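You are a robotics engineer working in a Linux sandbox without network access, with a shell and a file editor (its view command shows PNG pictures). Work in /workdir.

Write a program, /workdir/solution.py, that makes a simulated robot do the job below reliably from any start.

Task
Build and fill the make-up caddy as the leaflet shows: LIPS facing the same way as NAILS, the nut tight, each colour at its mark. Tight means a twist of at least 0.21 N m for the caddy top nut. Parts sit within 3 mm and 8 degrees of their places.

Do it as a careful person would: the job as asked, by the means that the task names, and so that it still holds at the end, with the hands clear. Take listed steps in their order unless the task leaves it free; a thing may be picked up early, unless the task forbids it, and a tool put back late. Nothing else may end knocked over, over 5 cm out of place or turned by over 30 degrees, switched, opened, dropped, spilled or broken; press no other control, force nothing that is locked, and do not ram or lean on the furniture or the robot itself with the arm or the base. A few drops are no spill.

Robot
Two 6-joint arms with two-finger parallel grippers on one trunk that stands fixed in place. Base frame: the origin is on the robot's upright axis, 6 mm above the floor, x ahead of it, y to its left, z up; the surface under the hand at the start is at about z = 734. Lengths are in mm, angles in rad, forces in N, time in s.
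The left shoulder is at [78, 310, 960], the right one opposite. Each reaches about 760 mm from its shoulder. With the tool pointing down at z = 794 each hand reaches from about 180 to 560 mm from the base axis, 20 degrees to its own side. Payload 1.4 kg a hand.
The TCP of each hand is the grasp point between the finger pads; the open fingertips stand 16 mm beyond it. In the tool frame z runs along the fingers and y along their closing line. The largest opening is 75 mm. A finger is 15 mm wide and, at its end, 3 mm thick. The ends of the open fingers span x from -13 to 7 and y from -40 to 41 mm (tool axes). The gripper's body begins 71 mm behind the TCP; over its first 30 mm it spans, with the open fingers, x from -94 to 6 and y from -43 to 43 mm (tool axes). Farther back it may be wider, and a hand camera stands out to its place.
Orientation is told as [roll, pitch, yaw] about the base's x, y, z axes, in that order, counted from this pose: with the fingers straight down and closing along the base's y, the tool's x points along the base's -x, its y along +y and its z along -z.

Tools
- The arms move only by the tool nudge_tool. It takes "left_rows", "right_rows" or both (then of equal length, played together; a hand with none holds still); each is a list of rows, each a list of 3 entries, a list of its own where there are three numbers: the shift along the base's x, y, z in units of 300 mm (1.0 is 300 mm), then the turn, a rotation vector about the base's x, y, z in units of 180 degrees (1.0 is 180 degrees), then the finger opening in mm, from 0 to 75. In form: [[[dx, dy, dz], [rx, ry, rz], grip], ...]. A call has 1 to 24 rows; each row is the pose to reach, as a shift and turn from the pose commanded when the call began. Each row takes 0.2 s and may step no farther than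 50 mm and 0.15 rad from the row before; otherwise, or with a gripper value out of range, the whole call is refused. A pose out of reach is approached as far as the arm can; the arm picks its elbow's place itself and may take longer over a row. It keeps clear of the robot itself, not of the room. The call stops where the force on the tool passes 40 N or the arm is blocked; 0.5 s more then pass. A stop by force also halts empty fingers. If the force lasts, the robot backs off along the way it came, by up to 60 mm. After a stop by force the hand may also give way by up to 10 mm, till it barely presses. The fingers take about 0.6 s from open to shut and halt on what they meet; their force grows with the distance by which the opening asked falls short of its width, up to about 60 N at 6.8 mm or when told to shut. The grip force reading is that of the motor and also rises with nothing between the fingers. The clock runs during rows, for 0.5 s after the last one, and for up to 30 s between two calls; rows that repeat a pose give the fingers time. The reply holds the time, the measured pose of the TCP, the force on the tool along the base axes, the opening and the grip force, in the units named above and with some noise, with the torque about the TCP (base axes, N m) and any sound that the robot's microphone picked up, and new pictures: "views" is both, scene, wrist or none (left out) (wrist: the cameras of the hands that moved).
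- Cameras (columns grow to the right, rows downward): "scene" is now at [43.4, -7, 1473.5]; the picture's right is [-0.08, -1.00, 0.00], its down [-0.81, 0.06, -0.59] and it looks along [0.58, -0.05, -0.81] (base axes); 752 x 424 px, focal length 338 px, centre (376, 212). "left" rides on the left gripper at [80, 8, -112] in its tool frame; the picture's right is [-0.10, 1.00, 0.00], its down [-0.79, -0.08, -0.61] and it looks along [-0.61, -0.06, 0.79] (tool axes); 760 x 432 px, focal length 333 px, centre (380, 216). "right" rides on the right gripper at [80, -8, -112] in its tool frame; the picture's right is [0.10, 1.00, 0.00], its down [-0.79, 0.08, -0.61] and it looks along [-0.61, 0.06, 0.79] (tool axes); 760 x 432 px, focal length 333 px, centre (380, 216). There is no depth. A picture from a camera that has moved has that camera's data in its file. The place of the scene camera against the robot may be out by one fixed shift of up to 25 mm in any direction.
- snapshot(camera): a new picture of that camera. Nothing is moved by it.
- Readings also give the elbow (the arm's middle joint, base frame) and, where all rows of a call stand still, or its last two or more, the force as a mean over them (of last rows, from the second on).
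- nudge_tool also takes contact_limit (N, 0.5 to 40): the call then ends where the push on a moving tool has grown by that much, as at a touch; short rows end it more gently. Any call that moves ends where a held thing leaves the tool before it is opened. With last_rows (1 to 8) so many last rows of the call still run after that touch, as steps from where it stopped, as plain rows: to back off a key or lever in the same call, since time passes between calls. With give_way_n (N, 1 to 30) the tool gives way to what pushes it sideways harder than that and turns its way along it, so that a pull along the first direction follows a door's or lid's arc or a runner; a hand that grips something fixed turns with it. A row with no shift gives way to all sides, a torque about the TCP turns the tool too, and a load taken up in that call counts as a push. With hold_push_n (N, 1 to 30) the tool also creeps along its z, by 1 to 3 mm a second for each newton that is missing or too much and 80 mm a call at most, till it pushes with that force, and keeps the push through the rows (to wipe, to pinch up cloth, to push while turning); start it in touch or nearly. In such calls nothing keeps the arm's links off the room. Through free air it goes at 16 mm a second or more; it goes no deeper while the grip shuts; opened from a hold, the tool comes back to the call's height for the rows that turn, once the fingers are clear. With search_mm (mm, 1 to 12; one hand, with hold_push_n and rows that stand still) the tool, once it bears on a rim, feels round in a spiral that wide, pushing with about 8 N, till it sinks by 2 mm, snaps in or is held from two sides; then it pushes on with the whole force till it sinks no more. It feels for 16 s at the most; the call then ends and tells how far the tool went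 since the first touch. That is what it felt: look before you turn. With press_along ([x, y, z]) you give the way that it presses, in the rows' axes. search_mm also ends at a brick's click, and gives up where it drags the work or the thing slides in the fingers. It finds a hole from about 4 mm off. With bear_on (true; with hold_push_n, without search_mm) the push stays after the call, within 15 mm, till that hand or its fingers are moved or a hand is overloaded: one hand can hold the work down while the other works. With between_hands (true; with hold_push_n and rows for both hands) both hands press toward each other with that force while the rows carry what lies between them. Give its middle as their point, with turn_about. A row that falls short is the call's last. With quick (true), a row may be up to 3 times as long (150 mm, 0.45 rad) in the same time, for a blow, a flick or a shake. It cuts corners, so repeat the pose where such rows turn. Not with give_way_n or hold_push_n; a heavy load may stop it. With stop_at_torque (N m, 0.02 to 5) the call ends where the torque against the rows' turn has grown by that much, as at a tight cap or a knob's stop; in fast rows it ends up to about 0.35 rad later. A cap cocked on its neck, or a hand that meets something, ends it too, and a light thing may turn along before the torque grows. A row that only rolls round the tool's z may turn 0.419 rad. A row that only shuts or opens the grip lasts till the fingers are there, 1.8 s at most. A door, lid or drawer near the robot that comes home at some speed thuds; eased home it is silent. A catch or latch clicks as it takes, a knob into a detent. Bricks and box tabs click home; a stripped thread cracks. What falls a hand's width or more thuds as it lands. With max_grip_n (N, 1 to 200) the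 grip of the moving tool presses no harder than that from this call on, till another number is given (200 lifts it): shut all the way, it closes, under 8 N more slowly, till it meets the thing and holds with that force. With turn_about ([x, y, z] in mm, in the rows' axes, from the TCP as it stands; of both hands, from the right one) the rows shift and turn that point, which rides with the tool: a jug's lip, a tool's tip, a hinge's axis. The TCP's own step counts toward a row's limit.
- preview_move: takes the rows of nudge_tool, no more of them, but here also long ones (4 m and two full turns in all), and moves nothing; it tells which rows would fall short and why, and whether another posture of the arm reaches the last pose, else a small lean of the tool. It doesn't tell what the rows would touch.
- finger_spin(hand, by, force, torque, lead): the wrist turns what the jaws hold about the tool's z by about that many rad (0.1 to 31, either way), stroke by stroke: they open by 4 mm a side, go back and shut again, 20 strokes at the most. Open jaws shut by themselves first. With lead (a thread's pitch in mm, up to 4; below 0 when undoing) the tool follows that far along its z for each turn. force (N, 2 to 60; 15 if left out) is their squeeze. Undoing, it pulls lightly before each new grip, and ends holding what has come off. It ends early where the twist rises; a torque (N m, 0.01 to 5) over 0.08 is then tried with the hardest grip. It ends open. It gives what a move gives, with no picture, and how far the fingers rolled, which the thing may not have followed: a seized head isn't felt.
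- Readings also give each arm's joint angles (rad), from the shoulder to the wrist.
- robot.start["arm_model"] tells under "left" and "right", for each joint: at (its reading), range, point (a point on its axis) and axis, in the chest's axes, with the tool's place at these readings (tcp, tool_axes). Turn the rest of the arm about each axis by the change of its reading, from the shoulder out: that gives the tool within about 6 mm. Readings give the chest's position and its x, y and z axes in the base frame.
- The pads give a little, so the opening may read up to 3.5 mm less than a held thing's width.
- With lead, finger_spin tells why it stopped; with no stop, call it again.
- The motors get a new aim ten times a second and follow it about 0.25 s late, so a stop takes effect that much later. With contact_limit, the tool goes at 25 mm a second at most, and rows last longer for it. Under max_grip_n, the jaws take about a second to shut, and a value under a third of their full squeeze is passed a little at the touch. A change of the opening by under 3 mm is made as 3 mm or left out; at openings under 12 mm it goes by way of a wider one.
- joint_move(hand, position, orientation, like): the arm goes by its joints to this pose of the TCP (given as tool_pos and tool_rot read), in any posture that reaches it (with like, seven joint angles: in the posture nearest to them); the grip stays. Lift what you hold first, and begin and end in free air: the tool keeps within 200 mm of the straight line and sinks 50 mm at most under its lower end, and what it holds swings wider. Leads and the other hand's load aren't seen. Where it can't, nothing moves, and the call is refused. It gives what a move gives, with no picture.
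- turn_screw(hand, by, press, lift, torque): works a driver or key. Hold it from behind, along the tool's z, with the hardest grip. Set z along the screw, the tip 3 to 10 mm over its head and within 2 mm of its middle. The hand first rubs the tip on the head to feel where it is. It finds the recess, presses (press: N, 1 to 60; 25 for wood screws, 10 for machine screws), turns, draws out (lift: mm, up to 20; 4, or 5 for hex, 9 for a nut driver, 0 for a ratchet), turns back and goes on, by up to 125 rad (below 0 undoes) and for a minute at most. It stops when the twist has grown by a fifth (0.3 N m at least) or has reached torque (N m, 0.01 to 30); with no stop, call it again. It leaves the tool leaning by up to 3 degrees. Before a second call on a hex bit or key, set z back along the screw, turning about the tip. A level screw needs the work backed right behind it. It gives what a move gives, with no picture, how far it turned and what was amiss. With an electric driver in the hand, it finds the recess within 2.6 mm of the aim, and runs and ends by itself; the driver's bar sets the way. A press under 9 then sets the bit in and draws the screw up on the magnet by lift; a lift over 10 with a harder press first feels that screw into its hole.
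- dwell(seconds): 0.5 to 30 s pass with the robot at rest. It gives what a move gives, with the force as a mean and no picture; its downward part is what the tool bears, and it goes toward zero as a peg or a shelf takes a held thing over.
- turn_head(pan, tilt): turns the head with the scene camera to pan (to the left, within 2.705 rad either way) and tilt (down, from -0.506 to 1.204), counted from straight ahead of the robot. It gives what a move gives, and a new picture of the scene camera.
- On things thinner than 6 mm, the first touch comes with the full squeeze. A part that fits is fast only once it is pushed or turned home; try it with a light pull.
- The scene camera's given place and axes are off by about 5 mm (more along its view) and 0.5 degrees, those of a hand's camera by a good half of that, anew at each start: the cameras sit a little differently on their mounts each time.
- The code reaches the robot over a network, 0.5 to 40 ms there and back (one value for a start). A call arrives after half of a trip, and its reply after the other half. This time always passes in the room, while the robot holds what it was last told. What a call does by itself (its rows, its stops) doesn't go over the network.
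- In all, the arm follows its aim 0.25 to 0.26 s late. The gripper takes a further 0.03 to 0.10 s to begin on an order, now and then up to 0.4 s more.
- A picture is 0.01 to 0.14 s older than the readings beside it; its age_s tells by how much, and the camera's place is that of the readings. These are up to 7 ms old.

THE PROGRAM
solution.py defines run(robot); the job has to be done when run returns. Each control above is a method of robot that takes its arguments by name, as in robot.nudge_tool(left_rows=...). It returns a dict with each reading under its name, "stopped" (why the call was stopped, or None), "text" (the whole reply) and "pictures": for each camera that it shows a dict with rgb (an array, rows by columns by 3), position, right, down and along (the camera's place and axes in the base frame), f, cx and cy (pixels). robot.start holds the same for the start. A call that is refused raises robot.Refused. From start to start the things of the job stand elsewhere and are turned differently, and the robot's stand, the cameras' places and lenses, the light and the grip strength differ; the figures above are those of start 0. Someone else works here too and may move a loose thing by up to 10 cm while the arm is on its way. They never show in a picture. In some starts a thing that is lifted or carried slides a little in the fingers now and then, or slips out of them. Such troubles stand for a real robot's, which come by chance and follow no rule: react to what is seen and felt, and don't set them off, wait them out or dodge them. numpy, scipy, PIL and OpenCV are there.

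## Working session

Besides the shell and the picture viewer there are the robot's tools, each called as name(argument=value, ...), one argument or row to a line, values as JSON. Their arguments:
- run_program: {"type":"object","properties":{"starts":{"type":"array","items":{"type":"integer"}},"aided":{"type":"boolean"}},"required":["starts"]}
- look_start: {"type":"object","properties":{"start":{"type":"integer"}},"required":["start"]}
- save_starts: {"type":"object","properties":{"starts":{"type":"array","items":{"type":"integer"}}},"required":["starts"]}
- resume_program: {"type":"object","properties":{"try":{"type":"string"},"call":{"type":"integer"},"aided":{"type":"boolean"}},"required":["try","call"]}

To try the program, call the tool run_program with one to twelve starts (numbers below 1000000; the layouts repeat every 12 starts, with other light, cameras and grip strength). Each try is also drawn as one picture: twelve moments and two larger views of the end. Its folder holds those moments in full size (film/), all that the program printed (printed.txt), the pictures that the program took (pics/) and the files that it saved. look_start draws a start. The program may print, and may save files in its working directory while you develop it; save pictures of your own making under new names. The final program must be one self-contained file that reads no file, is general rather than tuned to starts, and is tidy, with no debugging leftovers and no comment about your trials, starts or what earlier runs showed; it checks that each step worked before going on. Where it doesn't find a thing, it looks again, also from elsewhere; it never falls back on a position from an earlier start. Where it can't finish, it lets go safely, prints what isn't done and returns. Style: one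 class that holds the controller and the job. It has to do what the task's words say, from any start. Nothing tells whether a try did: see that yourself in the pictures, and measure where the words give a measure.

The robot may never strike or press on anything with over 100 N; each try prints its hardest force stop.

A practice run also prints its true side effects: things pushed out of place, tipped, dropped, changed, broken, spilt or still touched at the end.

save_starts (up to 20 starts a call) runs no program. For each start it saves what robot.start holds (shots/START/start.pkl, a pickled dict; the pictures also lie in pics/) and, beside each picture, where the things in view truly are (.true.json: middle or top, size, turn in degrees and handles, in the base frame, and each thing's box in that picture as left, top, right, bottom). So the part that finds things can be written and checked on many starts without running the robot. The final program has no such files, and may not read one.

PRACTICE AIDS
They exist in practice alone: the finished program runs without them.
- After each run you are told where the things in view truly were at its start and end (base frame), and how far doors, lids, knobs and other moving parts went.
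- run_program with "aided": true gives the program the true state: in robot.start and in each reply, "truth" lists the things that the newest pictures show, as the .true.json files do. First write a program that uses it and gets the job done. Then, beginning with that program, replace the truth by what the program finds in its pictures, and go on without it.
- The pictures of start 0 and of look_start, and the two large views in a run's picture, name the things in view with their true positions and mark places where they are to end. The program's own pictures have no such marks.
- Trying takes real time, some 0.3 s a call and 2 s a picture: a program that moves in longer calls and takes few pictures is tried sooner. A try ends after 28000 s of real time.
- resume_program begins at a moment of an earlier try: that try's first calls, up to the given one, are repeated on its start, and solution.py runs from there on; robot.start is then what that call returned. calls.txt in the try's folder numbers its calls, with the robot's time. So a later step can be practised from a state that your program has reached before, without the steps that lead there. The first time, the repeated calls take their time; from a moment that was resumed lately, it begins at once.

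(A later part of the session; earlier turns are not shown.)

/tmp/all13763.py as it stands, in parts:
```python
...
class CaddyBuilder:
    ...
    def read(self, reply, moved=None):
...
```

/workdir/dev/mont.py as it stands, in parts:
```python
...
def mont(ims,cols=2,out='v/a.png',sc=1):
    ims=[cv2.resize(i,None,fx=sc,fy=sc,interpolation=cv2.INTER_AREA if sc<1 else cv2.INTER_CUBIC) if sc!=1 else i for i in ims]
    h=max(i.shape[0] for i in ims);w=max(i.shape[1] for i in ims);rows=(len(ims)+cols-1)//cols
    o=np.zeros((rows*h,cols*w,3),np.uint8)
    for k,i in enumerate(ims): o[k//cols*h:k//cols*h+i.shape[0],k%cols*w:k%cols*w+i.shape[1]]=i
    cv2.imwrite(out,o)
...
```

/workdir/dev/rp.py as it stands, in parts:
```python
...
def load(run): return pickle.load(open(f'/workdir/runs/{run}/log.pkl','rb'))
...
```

```bash
cd /workdir; cat dev/src/p2.py | sed -n 1,290p
```

```text
# ---------------------------------------------------------------- the things
# Each has its origin in the middle of its foot. NAILS and LIPS face -y; a divider's low end is +x.

BASE_TOP, POST_TOP, STUD_TOP = 22.2, 106.5, 123.4
TIER_TOP, TRAY_FLOOR, RAIL_TOP, NUT_GRIP = 17.7, 5.5, 18.0, 22.0
SLOT_FLOOR, VARNISH_FLOOR, TIER_SEAT, NUT_SEAT, LIPSTICK_FLOOR = 9.0, 9.2, 93.8, 111.3, 4.8
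THREAD_START, MOST_STROKES = 8.7, 40  # a nut that stays higher over its seat has not caught the thread
BITING_TWIST, TIGHT_TWIST, FULL_TWIST = 0.11, 0.32, 0.39  # N m on the nut as read, with the wrist's friction
# How a part enters its seat, corner first: the seat's depth, and along its x and y the corner's
# place, how far short of the walls it comes down, its dip in degrees and the push toward the walls.
ENTRIES = {"divider": (BASE_TOP - SLOT_FLOOR, (36, 3), (4.5, 1), (5, 0), (2, 1.5)),
           "varnish": (BASE_TOP - VARNISH_FLOOR, (15, 15), (3.5, 3.5), (7, 7), (1.8, 1.8)),
           "lipstick": (TIER_TOP - LIPSTICK_FLOOR, (10, 10), (2.5, 2.5), (8, 8), (1.8, 1.8)),
           "tier": (STUD_TOP - TIER_SEAT, (0, 0), (0, 0), (0, 0), (0, 0)),
           "nut": (STUD_TOP - NUT_SEAT, (0, 0), (0, 0), (0, 0), (0, 0))}
# How a fallen part is gripped: its width, the openings to come with, the places of the fingertips
# along its z, how far they reach past its middle, and a cost that is high if it must be set down again.
LOW_GRIPS = {"divider": [(72, (75,), (28,), (1.0, -0.5, -2), 20)],
             "varnish": [(15.5, (42,), (55,), (9.5, 7.5, 4), 0), (30, (46, 39), (29, 16), (3, -3, -8), 20)],
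             "lipstick": [(20, (36, 28), (55, 37, 19), (6, 3, -3), 0)],
             "nut": [(27.5, (44, 36), (15, 10), (9, 6.5), 20)]}
FLAT_ALONG = {"divider": Y, "tier": Z}
VARNISH_POCKETS = {"green": (70, 68), "blue": (-70, 68), "yellow": (70, -68), "teal": (-70, -68)}
LIPSTICK_POCKETS = {"brown": (40, 29), "purple": (0, 29), "red": (-40, 29),
                    "orange": (40, -29), "pink": (0, -29), "beige": (-40, -29)}
# Hue and its tolerance in degrees, then the ranges of saturation and of brightness (table = 1).
COLOURS = {"wood": (36, 14, 0.14, 0.85, 0.12, 9), "brass": (42, 14, 0.3, 1.1, 0.1, 9),
           "tray": (205, 180, -1, 0.5, 0.05, 0.8), "green": (120, 35, 0.2, 1.1, 0.08, 9),
           "blue": (222, 18, 0.3, 1.1, 0.08, 9), "yellow": (51, 12, 0.35, 1.1, 0.2, 9),
           "teal": (178, 20, 0.25, 1.1, 0.1, 9), "brown": (15, 14, 0.18, 1.1, 0.06, 0.9),
           "purple": (280, 25, 0.25, 1.1, 0.1, 9), "red": (0, 11, 0.5, 1.1, 0.15, 9),
           "orange": (26, 16, 0.5, 1.1, 0.25, 9), "pink": (335, 17, 0.18, 0.75, 0.25, 9),
           "beige": (29, 16, 0.1, 0.55, 0.3, 9)}
# Hue, saturation and brightness of the lipsticks' sides, which tell the similar ones apart.
LIPSTICK_TINTS = {"brown": (12, 0.62, 0.2), "purple": (276, 0.58, 0.41), "red": (0, 0.74, 0.55),
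                  "orange": (18, 0.79, 0.62), "pink": (343, 0.46, 0.75), "beige": (25, 0.4, 0.7)}
MARK_TINTS = dict(LIPSTICK_TINTS, green=(112, 0.5, 0.6), blue=(223, 0.6, 0.7), yellow=(50, 0.7, 0.9),
                  teal=(181, 0.6, 0.7))


def rectangle(width, depth, x=0.0, y=0.0):
    return np.array([[1, 1], [-1, 1], [-1, -1], [1, -1]]) * [width / 2, depth / 2] + [x, y]


def ring(radius, x=0.0, y=0.0, corners=16):
    angles = np.arange(corners) * 2 * math.pi / corners
    return np.c_[x + radius * np.cos(angles), y + radius * np.sin(angles)]


def rounded(width, depth, radius):
    centres = rectangle(width - 2 * radius, depth - 2 * radius)
    return np.vstack([np.roll(ring(radius, *c), -4 * k, 0)[:5] for k, c in enumerate(centres)])


def level(polygon, z):
    return np.c_[polygon, np.full(len(polygon), z)]


def solid(low, high, bevel=0.0, foot=1.0, painted=3):
    """A convex body between two polygons, grown by bevel.

    foot weighs the lower polygon's edges; painted counts which of sides, top and foot have the thing's colour.
    """
    low_next, high_next = np.roll(low, -1, 0), np.roll(high, -1, 0)
    sides, up = unit(np.cross(low_next - low, high - low)), unit(high.mean(0) - low.mean(0))
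    edges, skin = [], []
    for i, side in enumerate(sides):
        edges += [(low[i], high[i], sides[i - 1], side, bevel, 1.0),
                  (high[i], high_next[i], up, side, bevel, 1.0),
                  (low[i], low_next[i], -up, side, bevel, foot)]
        for a, b in product((0.25, 0.75), (0.2, 0.5, 0.8)) if len(low) < 6 else [(0.5, 0.3 + i % 2 * 0.4)]:
            below, above = low[i] + a * (low_next[i] - low[i]), high[i] + a * (high_next[i] - high[i])
            skin += [np.r_[below + b * (above - below) + bevel * side, side],
                     np.r_[above + b * (high.mean(0) - above) + bevel * up, up],
                     np.r_[below + b * (low.mean(0) - below) - bevel * up, -up]][:painted]
    normals, corners = np.vstack([sides, up, -up]), np.vstack([low, high])
    offsets = (normals * np.vstack([low, high[0], low[0]])).sum(1) + bevel
    body = Record(normals=normals, offsets=offsets, centre=corners.mean(0),
                  radius=norm(corners - corners.mean(0), axis=1).max() + 2 * bevel)
    return edges, skin, [body]


def prism(polygon, bottom, top, **options):
    return solid(level(polygon, bottom), level(polygon, top), **options)


def drawing(polygon, z, weight=1.0, normal=UP):
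    """A closed line on a level face."""
    points = level(polygon, z)
    return [(a, b, normal, normal, 0.0, weight) for a, b in zip(points, np.roll(points, -1, 0))], [], []


def edge_samples(edges, step):
    rows = []
    for a, b, first, second, bevel, weight in edges:
        count = max(1, int(norm(b - a) / step)) if weight else 0
        rows += [np.r_[a + (b - a) * (i + 0.5) / count, (b - a) / count, first, second, bevel, weight]
                 for i in range(count)]
    rows = np.array(rows, np.float32)
    cosine = (rows[:, 6:9] * rows[:, 9:12]).sum(1)
    return Record(points=rows[:, :3], along=rows[:, 3:6], first=rows[:, 6:9], second=rows[:, 9:12],
                  bevel=rows[:, 12:13], weight=rows[:, 13], sharp=(cosine < 0.85) | (cosine > 0.9999))


def make_shape(pieces, step, boxes=(), turns=1, spots=()):
    """boxes (x, y, width, depth, bottom, top) bound it; its outline repeats turns times round z."""
    edges, skin, bodies = (sum((piece[k] for piece in pieces), []) for k in range(3))
    fine, skin = edge_samples(edges, step), np.reshape(skin, (-1, 6))
    for body in bodies:
        skin = skin[((skin[:, :3] + 3 * skin[:, 3:]) @ body.normals.T - body.offsets).max(1) > 1]
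    low, high = (fine.points - fine.bevel).min(0), (fine.points + fine.bevel).max(0)
    boxes = np.array([(x, y, (a + b) / 2, w / 2, d / 2, (b - a) / 2) for x, y, w, d, a, b in boxes])
    return Record(fine=fine, coarse=edge_samples(edges, 3.5 * step), skin=skin,
                  bodies=bodies, boxes=boxes, turns=turns, spots=spots, size=float(norm(high - low)),
                  centre=bodies[0].centre if bodies else (low + high) / 2)


def base_shape():
    spots = [(colour, (np.sign(x) * 33.63, np.sign(y) * 73.5, BASE_TOP))
             for colour, (x, y) in VARNISH_POCKETS.items()]
    pieces = [prism(rounded(210, 200, 11.8), 2.6, BASE_TOP, foot=0.3),
              prism(rectangle(8.2, 8.2), BASE_TOP, POST_TOP - 1.9, bevel=1.9, foot=0, painted=0),
              prism(ring(3.85, corners=12), POST_TOP, STUD_TOP, foot=0, painted=0)]
    pieces += [drawing(rectangle(31.29, 31.29, *at), BASE_TOP) for at in VARNISH_POCKETS.values()]
    pieces += [drawing(ring(8, *at[:2], corners=12), BASE_TOP, 0.5) for _, at in spots]
    for at in (50, -50):
        pieces += [drawing(rectangle(72.8, 6.55, x=at), BASE_TOP), drawing(rectangle(6.55, 72.8, y=at), BASE_TOP)]
    return make_shape(pieces, 5, [(0, 0, 210, 200, 0, BASE_TOP), (0, 0, 12, 12, 0, STUD_TOP)], 2, spots)


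def tier_shape():
    spots = [(colour, (x, np.sign(y) * 44.7, TIER_TOP)) for colour, (x, y) in LIPSTICK_POCKETS.items()]
    pieces = [prism(rounded(120.7, 100.5, 8.5), 0.33, TIER_TOP, foot=0.5),
              drawing(rectangle(12.23, 12.23), TIER_TOP)]
    pieces += [drawing(rectangle(20.67, 20.67, *at), TIER_TOP) for at in LIPSTICK_POCKETS.values()]
    pieces += [drawing(rectangle(21.5, 5.7, *at[:2]), TIER_TOP, 0.2) for _, at in spots]
    return make_shape(pieces, 3.3, [(0, 0, 120, 100, 0, 18)], 2, spots)


def divider_shape():
    face = np.array([[-35, 0, 1], [35, 0, 1], [35, 0, 39.27], [-3.1, 0, 83.7], [-35, 0, 83.7]])
    steps = [(-17, 0, 38, 6, 0, 85), (7, 0, 10, 6, 0, 76), (18, 0, 12, 6, 0, 64), (30, 0, 12, 6, 0, 50)]
    return make_shape([solid(face + [0, 2.22, 0], face - [0, 2.22, 0], bevel=0.97)], 2.5, steps)


def varnish_shape():
    return make_shape([prism(rectangle(23.6, 23.6), 3.2, 37.2, bevel=3.2),
                       solid(level(ring(8.25), 42), level(ring(7), 74.07), foot=0.5, painted=0)],
                      2.2, [(0, 0, 30, 30, 0, 41), (0, 0, 15, 15, 0, 74)], 4)


def lipstick_shape():
    band = [(*apply(side, np.array([[10.1, -8, z], [10.1, 8, z]])), side[:3, X], side[:3, X], 0.0, 0.6)
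            for side in (turn(Z, k * QUARTER) for k in range(4)) for z in (26.5, 30.5)]
    return make_shape([prism(rectangle(16.6, 16.6), 1.7, 72.5, bevel=1.7, foot=0.7, painted=1), (band, [], [])],
                      2.2, [(0, 0, 20, 20, 0, 74.2)], 4)


def nut_shape():
    return make_shape([prism(ring(13.2, corners=24), 6, 25.4, bevel=0.56, foot=0.5),
                       drawing(ring(4.3, corners=12), 1.3, 2.5, -UP)], 2.5, [(0, 0, 27, 27, 0, 26)], 24)


def tray_shape(width=229, depth=270):
    boxes = [(0, 0, width, depth, 0, TRAY_FLOOR)]
    for sign in (1, -1):
        boxes += [(sign * (width / 2 - 4), 0, 8, depth, 0, 16), (0, sign * (depth / 2 - 4), width, 8, 0, 16)]
    edges, skin, _ = prism(rounded(width, depth, 14), 5, 16)
    shape = make_shape([(edges, [point for point in skin if point[5] > 0.9], [])], 6, boxes, 2)
    shape.bodies = [prism(rectangle(w, d, x, y), bottom, top)[2][0] for x, y, w, d, bottom, top in boxes[1:]]
    return shape


def finger_shape(gap, camera_y):
    """The edges of the fingers that the hand's camera sees."""
    front = np.array([[6.54, 3.45, 12], [6.62, 5, 3], [6.48, 6.5, -5], [6.86, 7.61, -12], [6.86, 10.59, -19],
                      [6.9, 14.32, -28], [6.95, 17.63, -36], [6.88, 21.06, -44]])
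    back = np.array([[-9.5, 0, 10], [-18.31, 0.08, 0], [-29.51, 0.94, -12], [-40.42, 1.68, -24],
                     [-50.21, 2.18, -36]])
    tip = np.array([[7, 0.2, 15.05], [7, 2.2, 15.05]])
    edges = []
    for sign in (1, -1):
        for line, weight in ((front, 1), (tip, 3), (back, gap / 2 - sign * camera_y > 8)):
            line = (line + [0, gap / 2, 0]) * [1, sign, 1]
            edges += [(a, b, -UP, -UP, 0.0, weight) for a, b in zip(line, line[1:])]
    shape = make_shape([(edges, [], [])], 2.5)
    shape.coarse = shape.fine
    return shape


def entry_pose(kind, signs, height, back=0.0, dip=0.0):
    """A part's pose over its seat, by shares set back from the corner with these signs and dipped to it."""
    corner, margin, angles = np.array(ENTRIES[kind][1:4]) * signs
    dipped = turn_about(np.r_[corner, 0], dip * DEG * np.array([-angles[Y], angles[X], 0]))
    return shift(*-back * margin, height) @ dipped


def resting(shape, attitude):
    """An attitude of a shape, raised so that it rests on z = 0."""
    lowest = shape.boxes[:, :3] @ attitude[Z, :3] - shape.boxes[:, 3:] @ np.abs(attitude[Z, :3])
    return shift(z=-lowest.min()) @ attitude


def lying(kind):
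    """The attitudes of a part that lies on a side, its top toward +x."""
    sides = {"divider": (1, 3)}.get(kind, range(4)) if kind in LOW_GRIPS else ()
    return [turn(Y, QUARTER) @ turn(Z, k * QUARTER) for k in sides]


def attitudes(kind):
    """The attitudes in which a thing can come to rest and which look different."""
    if kind == "divider":
        return [IDENTITY, *lying(kind), turn(Y, -QUARTER)]
    return [IDENTITY, *lying(kind)[:1]] + [DOWN] * (kind in ("lipstick", "nut"))


def has_fallen(pose):
    return tilt_of(pose) > 35 * DEG


def is_snug(grasp):
    return grasp.width > 70


@lru_cache(maxsize=None)
def low_grasps(kind):
    """The ways to hold a part with the very fingertips, so that it can be taken while it lies or is upside down."""
    tip, ways = np.array([[7, 0, 15.5], [-4, 0, 16]]), []
    bottle = gather_boxes([(IDENTITY, varnish_shape().boxes[:1])])
    for width, openings, places, depths, cost in LOW_GRIPS[kind]:
        tilts = np.arange(-48, 53, 4) * DEG
        for side, place, depth, yaw, tilt in product(lying(kind), places, depths, (0, math.pi), tilts):
            corners = apply(pointing((0, 0, 0), yaw, tilt), tip)
            pose = inverse(side) @ pointing((place - corners[:, X].mean(), 0, -depth - corners[:, Z].min()), yaw, tilt)
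            if width > 16 or box_distance(bottle, pose, hand_balls(1, 15)) > 4:
                extra = (depths[0] - depth) / 1.5 + (places[0] - place) / 10 + abs(tilt_of(pose @ DOWN) / DEG - 56) / 15
                ways += [Record(pose=pose, width=width, opening=opening, cost=cost + extra + 3 * rank)
                         for rank, opening in enumerate(openings)]
    if kind == "nut":
        ways += [Record(pose=shift(z=30) @ DOWN @ way.pose, width=way.width, opening=40, cost=22 + way.cost)
                 for way in grasps(kind)]
    return ways


def tier_grasps():
    """The tier is wider than the hand opens, so the fingertips go into its pockets and grip what is between."""
    walls = [(0, 0, 0, 37.4, 0)]
    for a in (1, -1):
        walls += [(0, 29 * a, 90, 59.4, 0.7), (40 * a, 0, 0, 37.4, 3)]
        for b in (1, -1):
            walls += [(40 * a, 44.8 * b, 0, 10.9, 5), (55.3 * a, 29 * b, 90, 10.0, 5)]
    ways = []
    for (x, y, along, width, cost), yaw, tilt in product(walls, (0, 180), range(0, 61, 5)):
        depth = np.interp(tilt, [0, 30, 45, 60], [7.5, 9.5, 9.5, 7])
        tip = pointing((depth * math.tan(tilt * DEG) - 8.3, 0, TIER_TOP - depth), 0, tilt * DEG)
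        ways.append(Record(pose=shift(x, y) @ turn(Z, (along + yaw) * DEG) @ tip @ shift(-7, 0, -15.5),
                           width=width, opening=width + 14, cost=cost + abs(tilt - 15) / 20))
    return ways


@lru_cache(maxsize=None)
def grasps(kind):
    """The ways to hold a thing: the tool's pose in its frame, the width, the opening to come with, a cost."""
    quarters = range(0, 360, 90)
    if kind == "base":
        table = [((0, 0, z), yaw, tilt, 12, 40, (z - 55) / 25 + abs(tilt - 15) / 40)
                 for z, yaw, tilt in product((55, 75, 104, 113), quarters, range(0, 61, 10))]
    elif kind == "divider":
        table = [((x, 0, z), yaw, tilt, 6.2, 24, abs(x + 12) / 20 + abs(tilt - 15) / 25)
                 for (x, z), yaw, tilt in product(((-20, 71), (-12, 70), (-4, 68), (5, 60)), (0, 180), range(0, 46, 5))]
    elif kind == "varnish":
        table = [((0, 0, 64.5), yaw, tilt, 15, 42, abs(tilt - 20) / 20)
                 for yaw, tilt in product(range(0, 360, 10), range(10, 61, 5))]
    elif kind == "lipstick":
        table = [((0, 0, 59), yaw, tilt, 20, 40, abs(tilt - 25) / 20)
                 for yaw, tilt in product(quarters, range(10, 61, 5))]
    elif kind == "nut":
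        table = [((0, 0, NUT_GRIP), yaw, tilt, 27.5, 52, tilt / 8)
                 for yaw, tilt in product(range(0, 360, 15), range(0, 41, 5))]
    else:
        return tier_grasps()
    return [Record(pose=pointing(point, yaw * DEG, tilt * DEG) @ shift(2 if kind == "nut" else 4), width=width,
                   opening=opening, cost=cost) for point, yaw, tilt, width, opening, cost in table]
```

```bash
cd /workdir; cat dev/src/wrap.py; cat dev/x4.py; cat dev/b.sh; cat dev/w.sh; cat dev/ov.py; cat dev/rp.py; cat dev/mont.py | head -40
```

```text
# ======== development wrapper
import pickle, time, traceback, copy
np.set_printoptions(precision=1, suppress=True, linewidth=200)
OUT = open('out.txt', 'w', buffering=1)
class Tap:
    def __init__(s, robot):
        s._r = robot; s.start = robot.start if len(robot.start.get('pictures') or ()) == 3 else pickle.load(open('/workdir/shots/0/start.pkl', 'rb')); s.Refused = robot.Refused; s.n = 0; s.log = []; s.t = 0; s.truth = robot.start.get('truth'); s.last = robot.start
    def __getattr__(s, name):
        def f(**k):
            s.n += 1
            r = getattr(s._r, name)(**k); s.t = r.get('t', s.t)
            if r.get('pictures'): s.truth = r.get('truth'); s.pic = list(r['pictures'].values())[0]
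            else: s.last = r
            s.log.append((s.n, name, k, {a: b for a, b in r.items() if a not in ('pictures',)}))
            odd = {a: b for a, b in r.items() if b and not (a.startswith(('left_', 'right_', 'chest', 'head', 'stops so', 'stopped in')) or 'joints allow' in a or a in ('text', 't', 'pictures', 'truth'))}
            if odd: print(f'!! {s.n} {name}', str(odd)[:300], file=OUT)
            return r
        return f
class Dev(CaddyBuilder):
    def __init__(s, robot):
        s.events = []; super().__init__(Tap(robot)); s.t0 = time.process_time()
    def state(s):
        sh = {id(t.shape): t.kind for t in s.things}
        return copy.deepcopy({k: v for k, v in s.__dict__.items() if k not in ('robot', 'events')}, sh)
    def say(s, *a):
        print(f'[{s.robot.n} t{s.robot.t:.0f}]', *a, file=OUT)
    def picture(s, arm=None):
        v = super().picture(arm); v.n = s.robot.n
        s.events.append(('pic', v.n, v.camera.name, {k: x for k, x in s.robot.pic.items() if k != 'rgb'}, s.state(), s.robot.truth))
        return v
    def measure(s, view, frame, shape, colour, blockers, start=None):
        e = s.relative(view.camera, frame); f = super().measure(view, frame, shape, colour, blockers, start)
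        l = outline(view, shape, f.pose if f else e, blockers)
        s.events.append(('fit', view.n, frame.name, f and f.quality, l.pixels.astype(np.float32)))
        if f:
            d = to_twist(inverse(e @ shift(*shape.centre)) @ f.pose @ shift(*shape.centre))
            s.say(f'  . {view.camera.name[0]} {frame.name:16s} q{f.quality:.2f} e{f.edges:.2f} p{f.paint:.2f} sh{f.share:.2f} s{f.surprise:.1f} d{norm(d[:3]):.1f} r{norm(d[3:]) / DEG:.1f}', '' if f.quality > GOOD_FIT else 'BAD')
        return f
    def hunt(s, view, thing, *a, **k):
        thing.fit = None; r = super().hunt(view, thing, *a, **k); thing.fit and s.say('hunt', thing.name, r, thing.fit and round(thing.fit.quality, 2), s.show(thing) if r else ''); return r
    def err(s, arm, pose):
        P = s.pose(arm.tool); return f'{P[:3, 3] - pose[:3, 3]} {to_twist(P @ inverse(pose))[3:] / DEG}'
    def glide(s, arm, poses, *a, **k):
        r = super().glide(arm, poses, *a, **k); s.say('  glide', s.err(arm, poses[-1])); return r
    def shake(s, arm, command, *a, **k):
        P = s.tool_at(arm, command); r = super().shake(arm, command, *a, **k); s.say('  shake', s.err(arm, P), (arm.command - arm.q) * 1e3); return r
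    def take(s, arm, thing, grasp):
        s.say('TAKE', thing.name, arm.name, s.show(thing), 'tilt', round(180 - tilt_of(grasp.pose) / DEG), grasp.pose[:3, 3]); r = super().take(arm, thing, grasp); s.say('TOOK', r, arm.gap, arm.q); return r
    def show(s, t):
        P = s.pose(t); return f'{P[:3, 3]} yaw {yaw_of(P) / DEG:.1f} tilt {tilt_of(P) / DEG:.1f}'
def run(robot):
    d = Dev(robot); w0 = time.strftime('%X')
    try: d.run()
    except Exception: print(traceback.format_exc())
    finally:
        d.events.append(('end', d.robot.n, d.state())); d.say('cpu', round(time.process_time() - d.t0), w0, time.strftime('%X'))
        pickle.dump((d.events, d.robot.log), open('log.pkl', 'wb'))
def _off(s, st): e = s.offset(st); return f'{e[:3]} {e[3:] / DEG}'
def _wrap(name, after=None, before=None):
    def f(s, *a, **k):
        before and before(s, *a, **k); r = getattr(CaddyBuilder, name)(s, *a, **k); after and after(s, r, *a, **k); return r
    setattr(Dev, name, f)
def _cur(s): return next((x for x in getattr(s, 'steps', []) if not x.done), None)
_wrap('watch', lambda s, r, arm, both=False: s.say('WATCH', _off(s, _cur(s)), 'inhand', to_twist(arm.held.pose @ arm.grasp.pose) * [1, 1, 1, 57, 57, 57], arm.gap))
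_wrap('work', lambda s, r, arm, *a: s.say('WORK', r, _off(s, _cur(s)) if arm.held is not s.base else (s.err(arm, a[1][0][0]), a[1][0][1], round(a[2], 2)), 'F', s.robot.last[arm.name + '_contact_force']))
_wrap('hover', None, lambda s, arm, st, seat, signs, tol: s.say('HOVER', st.thing.name, signs))
_wrap('insert', lambda s, r, arm, st, seat: s.say('INSERTED', st.thing.name, r))
def _allow(s, view, arm):
    c = np.trace(s.covariance); CaddyBuilder.allow_for_slip(s, view, arm)
    if np.trace(s.covariance) > c: s.say('UPSET', arm.held.name, view.camera.name)
Dev.allow_for_slip = _allow
def resume(s, run, n):
    ev = pickle.load(open(f'/workdir/runs/{run}/log.pkl', 'rb'))[0]; sh = {t.kind: t.shape for t in s.things}
    st = ev[-1][2] if n == ev[-1][1] else [e for e in ev if e[0] == 'pic' and e[1] == n][0][4]
    s.__dict__.update(st); s.robot.n = n; s.t0 = time.process_time()
    for t in s.things: t.shape = sh[t.kind]
    s.fences = [fences(s.pose(t), a.side) for a, t in zip(s.arms, s.trays)]
_wrap('sits', lambda s, r, st: s.say('SITS', st.thing.name, r, st.thing.fit and round(st.thing.fit.quality, 2), _off(s, st)))
_wrap('resists', lambda s, r, arm: s.say('RESISTS', r, s.robot.last[arm.name + '_ft_torque'], (arm.command - arm.q) * 1e3, arm.gap))
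_wrap('stroke', lambda s, r, arm, st, c: s.say('STROKE', r, len(c), s.robot.last[arm.name + '_ft_torque'], round((arm.command - arm.q)[5] * 1e3), s.offset(st)[:3]))
_wrap('best_turn', lambda s, r, steps: s.say('TURN', round(r / DEG), s.show(s.base)))
_wrap('check_ends', lambda s, r, v, t: s.say('  ends', t.name, round(t.ends), s.pose(t)[:3, 2]))
_wrap('lose', None, lambda s, t: s.say('LOST', t.name, s.show(t)))
_wrap('restage', lambda s, r, *a: s.say('RESTAGED', r), lambda s, st, p: s.say('RESTAGE', st.thing.name, len(p)))
_wrap('set_down', None, lambda s, arm, sp: s.say('SETDOWN', arm.held.name))
_wrap('survey', lambda s, r: s.say('SURVEYED'))
def _attempt(s, st, last):
    try: return CaddyBuilder.attempt(s, st, last)
    except Exception as e: s.say('SETBACK', st.thing.name, e, [f.name for f in traceback.extract_tb(e.__traceback__) if f.name != 'f'][2:]); raise
Dev.attempt = _attempt
_wrap('drag', None, lambda s, arm, tool, t, move: s.say('DRAG', t.name, s.show(t), move[:2, 3], round(tilt_of(tool @ DOWN) / DEG)))
_wrap('dislodge', None, lambda s, t: s.say('DISLODGE', t.name, s.show(t)))


# ======== drop harness
_play = Dev.play
def _hplay(s, arm, commands, **o):
    if not (getattr(s, 'dropping', 0) and arm.held): return _play(s, arm, commands, **o)
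    s.dropping = 0; k = max(2, int(len(commands) * s.rnd.uniform(.1, 1))); s.say('DROP', arm.held.name, k, len(commands))
    _play(s, arm, commands[:max(0, k - 8)]); raw = s.robot._r.nudge_tool
    def opened(**a):
        for row in a[arm.name + '_rows'][-2:]: row[2] = min(75, arm.grasp.width + 12)
        return raw(**a)
    real = s.robot._r; s.robot._r = Record(nudge_tool=opened); _play(s, arm, commands[max(0, k - 8):k]); s.robot._r = real
    s.grip(arm, 0); return False
Dev.play = _hplay
def _travel(s, arm, pose, *a, **k):
    if not hasattr(s, 'rnd'):
        s.rnd = np.random.default_rng(int(abs(s.robot.start['pictures']['left']['rgb'][::9, ::9].astype(int).sum()))); s.victims = VICTIMS(s.rnd)
    if arm.held and s.steps:
        i = [st.thing.index.start for st in s.steps].index(arm.held.index.start)
        if i in s.victims: s.victims.remove(i); s.dropping = 1
    return CaddyBuilder.travel(s, arm, pose, *a, **k)
Dev.travel = _travel
def _complete(s, st):
    try: CaddyBuilder.complete(s, st)
    except RuntimeError as e:
        print('GAVE UP', st.thing.name); s.say('GAVEUP', st.thing.name); st.done = True; st.thing.area = None
        if st.thing is s.tier: raise
Dev.complete = _complete
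VICTIMS = lambda r: [r.integers(0, 4), r.integers(4, 8), 8 + (r.random() > .3), r.integers(10, 16)]
def _restage(s, st, picks):
    if not hasattr(s, 'shoved') and has_fallen(s.pose(st.thing)) and s.rnd.random() < .4:
        s.shoved = 1; real = s.picks; s.picks = lambda t, at=None, **k: [] if at is None else real(t, at, **k)
        try: r = s.shove(st.thing)
        finally: del s.picks
        if r: s.lose(st.thing); return True
    return _rs(s, st, picks)
_rs = Dev.restage; Dev.restage = _restage
#!/bin/bash
# b.sh [final]
cd /workdir; cat dev/src/p[0-9].py > dev/core.py; if [ "$1" = final ]; then cp dev/core.py solution.py; else cat dev/core.py dev/src/wrap.py $@ > solution.py; fi; python3 -m py_compile solution.py
#!/bin/bash
# w.sh run from to [pattern]
awk -v a=$2 -v b=$3 '{n=($1=="!!")?$2:substr($1,2); if (n+0>=a && n+0<=b) print}' /workdir/runs/$1/out.txt | grep -E "${4:-^!!|\] [A-Zh]}" | sed -E 's/ t[0-9]+\]/]/; s/ +/ /g; s/\[ /[/g; s/ \]/]/g' | cut -c1-${W:-150}
"""ov.py RUN cols scale n1 n2 ... : overlays of fits (green good, red bad); n may be n:x0,y0,x1,y1"""
import sys,glob,pickle,cv2,numpy as np;sys.path.insert(0,'dev')
from mont import mont,picfile
import os
if os.path.exists("v/a.png"): os.remove("v/a.png")
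ims=[];C={}
for a in sys.argv[4:]:
    r=sys.argv[1]
    if '/' in a: r,a=a.split('/')
    run=glob.glob(f'runs/{r}' if '_' in r else f'runs/{r}_*')[0]
    if run not in C: C={run:pickle.load(open(run+'/log.pkl','rb'))[0]}
    n,*crop=a.split(':');n=int(n);im=cv2.imread(picfile(run,n));k=2;im=cv2.resize(im,None,fx=k,fy=k,interpolation=cv2.INTER_CUBIC)
    for e in C[run]:
        if e[0]=='fit' and e[1]==n:
            for p in e[4]: cv2.circle(im,tuple(int(x) for x in (p+.5)*k),1,(0,255,0) if e[3] and e[3]>.5 else (255,0,255),-1)
    if crop: x0,y0,x1,y1=[int(x)*k for x in crop[0].split(',')];im=im[y0:y1,x0:x1].copy()
    cv2.putText(im,f'{run[5:]} {n}',(5,30),0,1,(0,0,255),2);ims.append(im)
mont(ims,int(sys.argv[2]),'v/a.png',float(sys.argv[3])/2)
"""offline replay helpers: from rp import *; d,view=restore('009_start0',21); view=advance(d,23)"""
import sys,glob,json,io,os;sys.path.insert(0,'/workdir/dev')
os.environ['OMP_NUM_THREADS']='1';os.environ['OPENBLAS_NUM_THREADS']='1'
os.system('cd /workdir; cat dev/src/p[0-9].py dev/src/wrap.py > /tmp/all%d.py'%os.getpid())
exec(compile(open('/tmp/all%d.py'%os.getpid()).read().replace("OUT = open('out.txt', 'w', buffering=1)","OUT = sys.stdout"),'/tmp/all%d.py'%os.getpid(),'exec'))
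from mont import mont,picfile
SH=dict(base=base_shape(),tray=tray_shape(),divider=divider_shape(),tier=tier_shape(),nut=nut_shape(),lipstick=lipstick_shape(),varnish=varnish_shape())
@lru_cache(2)
def load(run): return pickle.load(open(f'/workdir/runs/{run}/log.pkl','rb'))
def pics(run): return {e[1]:e for e in load(run)[0] if e[0]=='pic'}
def mk(run,st,n,quiet):
    d=Dev.__new__(Dev);d.__dict__.update(copy.deepcopy(st));d.events=[];d.robot=Record(n=n,t=0,truth=None);d.runname=run
    for t in d.things: t.shape=SH[t.kind];t.__dict__.setdefault("ends",math.inf);t.__dict__.setdefault("misses",[]);t.__dict__.setdefault("duds",[]);[a.__dict__.setdefault("adrift",False) for a in d.arms];t.__dict__.setdefault("strayed",t.kind in LOW_GRIPS and (t.ends<1e9 or tilt_of(t.pose)>.1))
    if d.fences: d.fences=[fences(d.pose(t),a.side) for a,t in zip(d.arms,d.trays)]
    d.state=lambda:None
    if quiet: d.say=lambda *a:None
    return d
def getview(d,e):
    pic=dict(e[3],rgb=cv2.imread(picfile('/workdir/runs/'+d.runname,e[1]))[:,:,::-1]);d.robot.n=e[1];d.robot.pic=pic;d.robot.snapshot=lambda camera:{'pictures':{camera:pic}}
    return d.picture({'left':d.arms[0],'right':d.arms[1]}.get(e[2]))
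def restore(run,n=None,quiet=False):
    if n is None: return mk(run,load(run)[0][-1][2],0,quiet)
    e=pics(run)[n];d=mk(run,e[4],n,quiet);return d,getview(d,e)
def advance(d,n):
    e=pics(d.runname)[n]
    for k,name,a,r in load(d.runname)[1]:
        if d.robot.n<k<n: d.read(r,d.arms["right_rows" in a])
    for a,b in zip(d.arms,e[4]['arms']): a.command=b.command;a.opening=b.opening
    return getview(d,e)
def truth(start):
    T={}
    for f in glob.glob(f'/workdir/shots/{start%12}/pics/*.true.json')+glob.glob(f'/workdir/runs/00[389]_start{start%12}/pics/*.true.json'):
        for t in json.load(open(f))['things']: T[t['name'],round(t['centre'][0]/8) if 'divider' in t['name'] else 0]=t
    return list(T.values())
def draw(d,view,things=None,k=2,crop=None,poses=()):
    im=cv2.resize(np.ascontiguousarray(d.robot.pic['rgb'][:,:,::-1]),None,fx=k,fy=k,interpolation=cv2.INTER_CUBIC)
    for t,P in [(t,d.relative(view.camera,t)) for t in (d.things if things is None else things) if t.found]+list(poses):
        for p in outline(view,t.shape,P,d.blockers(view,t)).pixels: cv2.circle(im,tuple(int(x) for x in (p+.5)*k),1,(0,255,0),-1)
    if crop: im=im[crop[1]*k:crop[3]*k,crop[0]*k:crop[2]*k]
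    return im
import sys,cv2,numpy as np
def mont(ims,cols=2,out='v/a.png',sc=1):
    ims=[cv2.resize(i,None,fx=sc,fy=sc,interpolation=cv2.INTER_AREA if sc<1 else cv2.INTER_CUBIC) if sc!=1 else i for i in ims]
    h=max(i.shape[0] for i in ims);w=max(i.shape[1] for i in ims);rows=(len(ims)+cols-1)//cols
    o=np.zeros((rows*h,cols*w,3),np.uint8)
    for k,i in enumerate(ims): o[k//cols*h:k//cols*h+i.shape[0],k%cols*w:k%cols*w+i.shape[1]]=i
    cv2.imwrite(out,o)
if __name__=='__main__':
    mont([cv2.imread(f) for f in sys.argv[4:]],int(sys.argv[2]),sys.argv[1],float(sys.argv[3]))
def picfile(run,n):
    import glob,os
    calls=[int(l.split()[0]) for l in open(run+'/calls.txt') if 'snapshot' in l or 'turn_head' in l]
    fs=sorted((int(os.path.basename(f).split('_')[0]),f) for f in glob.glob(run+'/pics/*.png'))
    return fs[len(fs)-len(calls)+calls.index(n)][1]
```

```bash
cd /workdir; W=190 dev/w.sh 032_start98 60 330 '^!!|\] [A-Zh]|shake|glide' | head -150
```

```text
[60] TOOK True 11.9 [0.4 0.8 1.8 -0.2 1. -0.5]
[61] WORK True ('[11.6 5. 0.5] [-0.9 -0.7 1.8]', array([0. , 0. , 2.5]), np.float64(0.0)) F [6.6, 0.7, -1.6]
[62] WORK True ('[10.1 2.2 0.3] [-0.9 -0.2 1.]', array([-2.5, -0.8, 2.5]), np.float64(-0.16)) F [8.4, 0.4, -5.0]
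[63] WORK True ('[2.2 -1.9 -0.8] [-0.8 0.1 -0.7]', array([-4.5, -1.1, 2.5]), np.float64(-0.25)) F [3.2, 2.6, -0.1]
[64] WORK True ('[0.8 -2.7 -0.6] [-0.9 0. -1.6]', array([-4.9, -0.6, 2.5]), np.float64(-0.19)) F [7.1, 0.7, -0.5]
[65] WORK True ('[0.2 -1.5 -1.] [-0.7 0.1 -0.9]', array([-5.1, 0.1, 2.5]), np.float64(-0.05)) F [6.1, 0.8, 0.2]
[66] WORK True ('[3.1 -0. -1.1] [-0.8 0.2 -0.4]', array([-5.1, 0.5, 2.5]), np.float64(0.03)) F [7.0, 0.1, 0.3]
[67] WORK True ('[4.8 1. -1.4] [-0.5 0.3 -0.1]', array([-5.7, 0.7, 2.5]), np.float64(0.07)) F [6.6, 1.4, -1.0]
[68] WORK True ('[-1.7 -0.1 -1.1] [-0. 0.7 -0.3]', array([-6.5, 0.6, 2.5]), np.float64(0.07)) F [7.5, 0.0, 0.0]
[69] WORK True ('[-3.6 0.3 -1.3] [-0.1 0.7 -0.4]', array([-6.1, 0.6, 2.5]), np.float64(0.1)) F [4.7, 0.8, 1.2]
[70] WORK True ('[-3.6 0.7 -1.4] [0. 0.7 -0.4]', array([-5.2, 0.5, 2.5]), np.float64(0.13)) F [2.8, 1.9, 1.2]
[73] glide [-1.1 0.5 -1.1] [0.2 0.2 -0.1]
[75] TURN 0 [336.4 20.7 730.8] yaw -158.3 tilt 0.0
[75] TAKE divider left [404.4 367.2 736.3] yaw -83.8 tilt 0.1 tilt 5 [-16. 0. 69.7]
[79] glide [0.3 0. 0.6] [0.2 -0.1 -0.1]
[81] glide [0.1 -0.1 -0.6] [0.2 -0.1 -0.1]
[83] TOOK True 5.0 [-0.2 0.4 2. 0.7 1.5 -1.6]
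[84] glide [-1.2 -0.5 -3.8] [-0.1 0.4 -0.1]
[85] WATCH [-239.9 -297.6 23.] [-0.5 -0.5 74.4] inhand [0.5 0. -0.5 0.3 -0.1 -0.1] 5.0
[85] HOVER divider [1 -1]
[88] WATCH [3.1 1.1 130.] [0.4 0.1 0.1] inhand [0.5 0.1 -0.1 0.4 -0.1 -0.] 5.0
!! 89 nudge_tool {'stopped': 'stopped in row 3 (left hand): the held thing left the tool; the commanded pose is now the measured one'}
[89] SETBACK divider it slipped out of the fingers ['insert', 'hover', 'watch']
[89] LOST divider [289.6 -4.6 793.4] yaw -158.2 tilt 4.3
[95] hunt divider False 0.78 
[95] hunt divider True 0.84 [270.7 -4.3 753.4] yaw -158.5 tilt 90.3
[97] RESTAGE divider 10
[97] TAKE divider left [270.2 -5.3 757.2] yaw -158.4 tilt 92.2 tilt 58 [-0. 17.4 35.1]
[102] glide [0.5 1.1 -0.2] [0.1 0.4 0.2]
[104] glide [-0.4 0.5 0.] [-0.1 0.3 0.]
[107] WORK True [22.2 -0.7 16.7] [90.9 -0.8 0.1] F [-2.3, 0.9, 5.0]
[108] WORK True [22.2 -0.7 16.7] [90.9 -0.8 0.1] F [-0.2, 0.0, 4.1]
[112] glide [-0.2 1.1 -0.8] [0. 0.2 -0.3]
[113] glide [-1.2 1.5 -1.1] [0.4 0.2 0.]
[113] TOOK False 74.7 [0.9 0.2 2.5 -0.2 1.4 -0.2]
[113] RESTAGED True
[113] RESTAGE divider 10
[113] TAKE divider left [270.2 -5.3 757.2] yaw -158.4 tilt 92.2 tilt 58 [-0. 17.4 35.1]
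[117] glide [-1.7 -0.2 -0.2] [0.1 -0. -0.1]
[119] glide [1.1 0.2 -0.6] [0.1 -0.1 -0.]
[122] WORK True [19.3 1.5 16.8] [89.8 -0.1 -0.6] F [-1.3, 0.9, 3.1]
[123] WORK True [19.3 1.5 16.8] [89.8 -0.1 -0.6] F [0.7, -2.2, 0.8]
[127] glide [-1.5 0.5 -0.1] [-0. 0.1 -0.2]
[128] glide [-0.5 1.2 -1.5] [0.3 0.2 0.1]
[128] TOOK False 74.5 [1. 0.2 2.5 -0.1 1.4 -0.2]
[128] RESTAGED True
[128] RESTAGE divider 15
[128] TAKE divider left [270.2 -5.3 757.2] yaw -158.4 tilt 92.2 tilt 58 [-0. 17.4 35.1]
[132] glide [-0.9 0.7 -1.2] [0. 0.2 0.2]
[133] TOOK False 74.5 [0.9 0.2 2.5 -0.2 1.4 -0.2]
[133] RESTAGED True
[133] RESTAGE divider 10
[133] TAKE divider left [268.6 3.4 761.6] yaw -159.0 tilt 93.4 tilt 66 [-0. 16. 33.]
[137] glide [-0.6 1.4 -1.9] [0.1 0.3 0.3]
[138] shake [-0.1 0.8 0.3] [0.1 -0.1 0.] [0.1 2.9 -2.1 -1.1 -1.3 0.9]
[140] glide [0.2 -0. 0.3] [-0.2 0.2 0.2]
[143] WORK True [18.1 -11.7 24.5] [95.4 1.8 -0.2] F [0.6, 0.4, -0.1]
!! 144 nudge_tool {'left hand out of reach, approached as far as the arm can': "row 13 (row 13: the arm would meet the robot's body; short by 5.0 mm and 0.035 rad)"}
[144] WORK False [18.1 -11.7 24.5] [95.4 1.8 -0.2] F [1.5, -1.5, -0.4]
!! 149 nudge_tool {'left hand out of reach, approached as far as the arm can': "row 2 (row 2: the arm would meet the robot's body; short by 3.0 mm and 0.0 rad)"}
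[149] glide [1.7 -4.3 -13.4] [0.3 0.4 -0.2]
[150] glide [-2.2 3.1 -0.1] [0.2 0.1 -0.]
[150] TOOK False 74.7 [0.9 0.2 2.5 -0. 1.4 -0.2]
[150] RESTAGED True
[150] RESTAGE divider 10
[150] TAKE divider left [268.6 3.4 761.6] yaw -159.0 tilt 93.4 tilt 66 [-0. 16. 33.]
[154] hunt divider True 0.89 [268.7 -25.9 756.9] yaw -151.6 tilt 89.8
[154] TOOK False 74.7 [1. 0.2 2.4 0.1 1.5 -0.2]
[154] RESTAGED True
[158] RESTAGE divider 89
[158] TAKE divider left [268.6 -26.1 756.8] yaw -151.6 tilt 89.8 tilt 94 [-0. 15.2 25.4]
[162] glide [-0.6 0.7 0.3] [-0.1 0.4 0.3]
[164] glide [-0.8 -0.8 1.] [-0.1 -0.3 -0.]
[167] WORK True [30.9 20.3 15.8] [89.9 4.9 5.] F [-0.5, 1.5, 0.8]
[168] WORK True [30.9 20.3 15.8] [89.9 4.9 5.] F [1.4, -2.0, 1.6]
[169] TOOK True 71.1 [1.1 0.8 1.6 0.8 1.6 -0.]
[170] glide [-0.9 2. -3.3] [0.5 0.3 -0.]
[171] WATCH [37. 18.1 42.6] [90.2 3.4 3.7] inhand [2. -0.2 -0.4 -0.9 -0.6 1.7] 71.1
[171] SETDOWN divider
[173] WATCH [-225.6 -27.4 30.3] [84. -39.9 -40.7] inhand [2. -0.1 -0.5 -0.9 -0.5 1.6] 71.1
[174] glide [-1.8 -2. 1.6] [-0.5 0.1 -0.]
[175] shake [0.2 1.2 -1.6] [-0. 0.3 0.1] [1.8 -4.7 3.4 -2. 1.9 1.1]
[176] shake [-2. 1.1 -1.6] [0.2 0.2 -0.1] [0.5 -2.3 -6.2 1.3 0.4 1.4]
[177] WATCH [-224.8 -32.5 0.3] [83. -40.8 -40.1] inhand [2. -0.1 -0.5 -0.8 -0.6 1.6] 71.1
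[178] WORK True [-226.9 -31.3 -2.9] [83.9 -40. -40.1] F [0.6, -1.2, 0.1]
[181] glide [2.3 1.4 -0.6] [-0.2 -0.1 0.2]
[182] glide [-0.8 -1.1 -0.7] [0.1 0. -0.1]
[182] RESTAGED True
[185] hunt divider True 0.98 [485.8 115.7 737.2] yaw 149.7 tilt 92.0
[187] RESTAGE divider 126
[187] TAKE divider left [485.6 115.9 737.4] yaw 149.5 tilt 92.4 tilt 62 [-0. 15. 36.7]
[191] glide [-2.3 -0.1 -3.2] [0.3 0.6 -0.1]
[192] shake [-0. -1.6 -1.5] [0.1 0. 0.1] [-1.8 -2.4 -0.2 4.1 0. -4.5]
[194] glide [0.2 -0. 1.3] [-0.1 -0.1 -0.2]
[197] WORK True [-224.4 -30.5 -4.7] [83.2 -39. -41.1] F [-0.1, 0.6, 0.3]
[198] WORK True [-224.4 -30.5 -4.7] [83.2 -39. -41.1] F [-5.9, -0.1, 2.3]
[202] glide [-2.8 -2.1 -3.5] [-0.2 0.4 -0.5]
[203] glide [-2.9 2.2 -4.6] [0.1 0.9 0.2]
[203] TOOK False 74.9 [0.1 1.2 0.9 1.2 1.1 1.1]
[203] RESTAGED True
[203] RESTAGE divider 126
[203] TAKE divider left [485.6 115.9 737.4] yaw 149.5 tilt 92.4 tilt 62 [-0. 15. 36.7]
[206] hunt divider True 1.0 [520.2 91.5 735.7] yaw 158.9 tilt 90.5
[206] TOOK False 74.9 [0.1 1.2 0.9 1.2 1.1 1.1]
[206] RESTAGED True
[209] RESTAGE divider 125
[209] TAKE divider left [519.7 92.2 735.5] yaw 158.8 tilt 90.7 tilt 58 [-0. 17.7 37.6]
[213] glide [-5. -3. -6.6] [0.2 1. -0.1]
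[214] shake [-3.4 -2. -2.7] [0.1 0.6 -0.1] [-2.7 0.7 -14.4 4.8 0.4 -3.3]
[215] shake [2.2 0.7 1.6] [-0.1 -0.7 -0.1] [0.1 2.5 -6.8 6.9 0.4 1.7]
[217] glide [-0.3 0.5 2.2] [-0.1 0.1 0.3]
[220] WORK True [-247.5 3.5 -4.8] [85.5 -32.4 -34.1] F [3.3, 0.3, -0.4]
[221] WORK True [-247.5 3.5 -4.8] [85.5 -32.4 -34.1] F [-0.9, 0.2, 0.0]
[225] glide [0.7 -1.8 -0.1] [-0.1 0. -0.1]
[226] glide [-1.3 0.2 -1.4] [-0. 0.1 0.1]
[226] TOOK False 74.7 [0.1 1.3 0.8 1.2 1. 1.3]
[226] RESTAGED True
[226] RESTAGE divider 124
[226] TAKE divider left [519.7 92.2 735.5] yaw 158.8 tilt 90.7 tilt 58 [-0. 17.7 37.6]
[229] TOOK False 74.7 [0.1 1.3 0.8 1.2 1. 1.3]
[229] RESTAGED True
[229] RESTAGE divider 127
[229] TAKE divider left [504.2 97.2 735.9] yaw 159.1 tilt 90.7 tilt 58 [-0. 17.7 37.6]
[233] glide [-0.7 1.2 -5.1] [0. 0.3 0.2]
[234] shake [-0. -1.2 -0.6] [0.2 -0.2 -0.1] [-1.9 1.6 -3.4 5.8 -2.7 -2.5]
[236] glide [1.1 -0.1 2.5] [0. -0.1 0.1]
[239] WORK True [-232.3 -7.5 -4.6] [86. -33. -33.5] F [-5.3, -0.2, 0.8]
[240] WORK True [-232.3 -7.5 -4.6] [86. -33. -33.5] F [-5.2, 0.5, 1.2]
[244] glide [-3.5 -1.9 -4.2] [0. 0.9 -0.2]
[245] glide [-0.5 0. -2.2] [0.1 0.3 0.]
[245] TOOK False 74.9 [0.1 1.2 1. 1.1 1. 1.3]
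[245] RESTAGED True
[245] RESTAGE divider 127
[245] TAKE divider left [504.2 97.2 735.9] yaw 159.1 tilt 90.7 tilt 58 [-0. 17.7 37.6]
[248] hunt divider True 1.0 [540.8 81.8 737.8] yaw 160.4 tilt 91.5
[248] TOOK False 74.9 [0.1 1.2 1. 1.1 1. 1.3]
[248] RESTAGED True
[251] RESTAGE divider 137
[251] TAKE divider left [539.1 81.9 738.3] yaw 159.7 tilt 91.2 tilt 46 [-0. 15. 37.9]
[255] glide [-5.3 -1. -7.5] [0.1 1.3 -0.2]
[256] shake [-3. 0.4 -4.4] [0. 0.8 0.1] [0.1 -3.9 -10.7 2.5 2.3 -1.7]
[257] shake [-0.5 -0.9 1.3] [0.3 0. -0.1] [-1.9 0.2 -6.2 -0.9 -2.7 -4.2]
[259] glide [2.8 -3.4 7.6] [-0.3 -1. -0.5]
[260] shake [1.8 -1.8 3.2] [-0.1 -0.6 -0.4] [-2.4 -4.3 15.5 -11.2 -2. 1.5]
[261] shake [-0.7 0.2 -1.8] [-0.1 0.1 -0.1] [-0.8 -6.4 8.2 -7.9 -0.3 3.3]
[262] SETBACK divider a place is out of reach ['restage', 'take', 'take', 'straddle', 'work', 'commands_for']
[262] RESTAGE divider 128
[262] TAKE divider left [540.9 85. 735.3] yaw 160.2 tilt 90.4 tilt 46 [-0. 15. 37.9]
[266] glide [-1. 0.1 -1.] [-0.1 0.4 0.2]
[268] glide [2. -1.2 5.1] [-0.3 -0.5 -0.]
```

```bash
cd /workdir; grep -c snapshot runs/032_start98/calls.txt; ls runs/032_start98/pics/*.png | wc -l; ls runs/032_start98/pics | head -8; grep -n "snapshot" runs/032_start98/calls.txt | sed -n 20,50p | cut -c1-60 | tr '\n' ';'; python3 dev/ov.py 032_start98 2 1.6 105:200,180,560,432 120:200,180,560,432 195:200,180,560,432 218:200,180,560,432
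```

```text
80
84
000_left.json
000_left.png
000_right.json
000_right.png
000_scene.json
000_scene.png
003_scene.json
003_scene.png
48:48 73.1 s snapshot;50:50 75.8 s snapshot;53:53 81.1 s snapshot;57:57 91.3 s snapshot;59:59 97.1 s snapshot;75:75 124.2 s snapshot;78:78 137.7 s snapshot;80:80 139.5 s snapshot;82:82 143.0 s snapshot;85:85 146.7 s snapshot;87:87 151.5 s snapshot;88:88 151.7 s snapshot;95:95 162.7 s snapshot;97:97 169.4 s snapshot;101:101 177.9 s snapshot;103:103 179.9 s snapshot;105:105 182.3 s snapshot;116:116 204.4 s snapshot;118:118 206.2 s snapshot;120:120 208.6 s snapshot;131:131 230.9 s snapshot;133:133 232.6 s snapshot;136:136 235.7 s snapshot;139:139 241.4 s snapshot;141:141 243.8 s snapshot;153:153 264.7 s snapshot;157:157 271.2 s snapshot;160:160 275.7 s snapshot;162:162 277.8 s snapshot;164:164 280.1 s snapshot;170:170 294.2 s snapshot;Traceback (most recent call last):
  File "/workdir/dev/ov.py", line 12, in <module>
    n,*crop=a.split(':');n=int(n);im=cv2.imread(picfile(run,n));k=2;im=cv2.resize(im,None,fx=k,fy=k,interpolation=cv2.INTER_CUBIC)
                                                ~~~~~~~^^^^^^^
  File "/workdir/dev/mont.py", line 14, in picfile
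    return fs[len(fs)-len(calls)+calls.index(n)][1]
                                 ~~~~~~~~~~~^^^
ValueError: 195 is not in list
```

```bash
cd /workdir; python3 - <<'E'
import re
s=open('dev/mont.py').read()
s=s[:s.index('def picfile')]+'''import functools
@functools.lru_cache(8)
def _calls(run):
    import pickle
    return [e[0] for e in pickle.load(open(run+'/log.pkl','rb'))[1] if e[1] in ('snapshot','turn_head')]
def picfile(run,n):
    import glob,os
    calls=_calls(run)
    fs=sorted((int(os.path.basename(f).split('_')[0]),f) for f in glob.glob(run+'/pics/*.png'))
    return fs[len(fs)-len(calls)+calls.index(n)][1]
'''
open('dev/mont.py','w').write(s)
E
sed -n 143,150p runs/032_start98/calls.txt | cut -c1-150; python3 dev/ov.py 032_start98 2 1.8 105:200,150,560,432 120:200,150,560,432 195:200,150,560,432 218:200,150,560,432
```

```text
143 251.1 s nudge_tool
144 254.2 s nudge_tool
145 255.8 s nudge_tool
146 256.5 s joint_move
147 257.2 s nudge_tool
148 258.8 s nudge_tool
149 259.7 s nudge_tool
150 261.9 s nudge_tool
```

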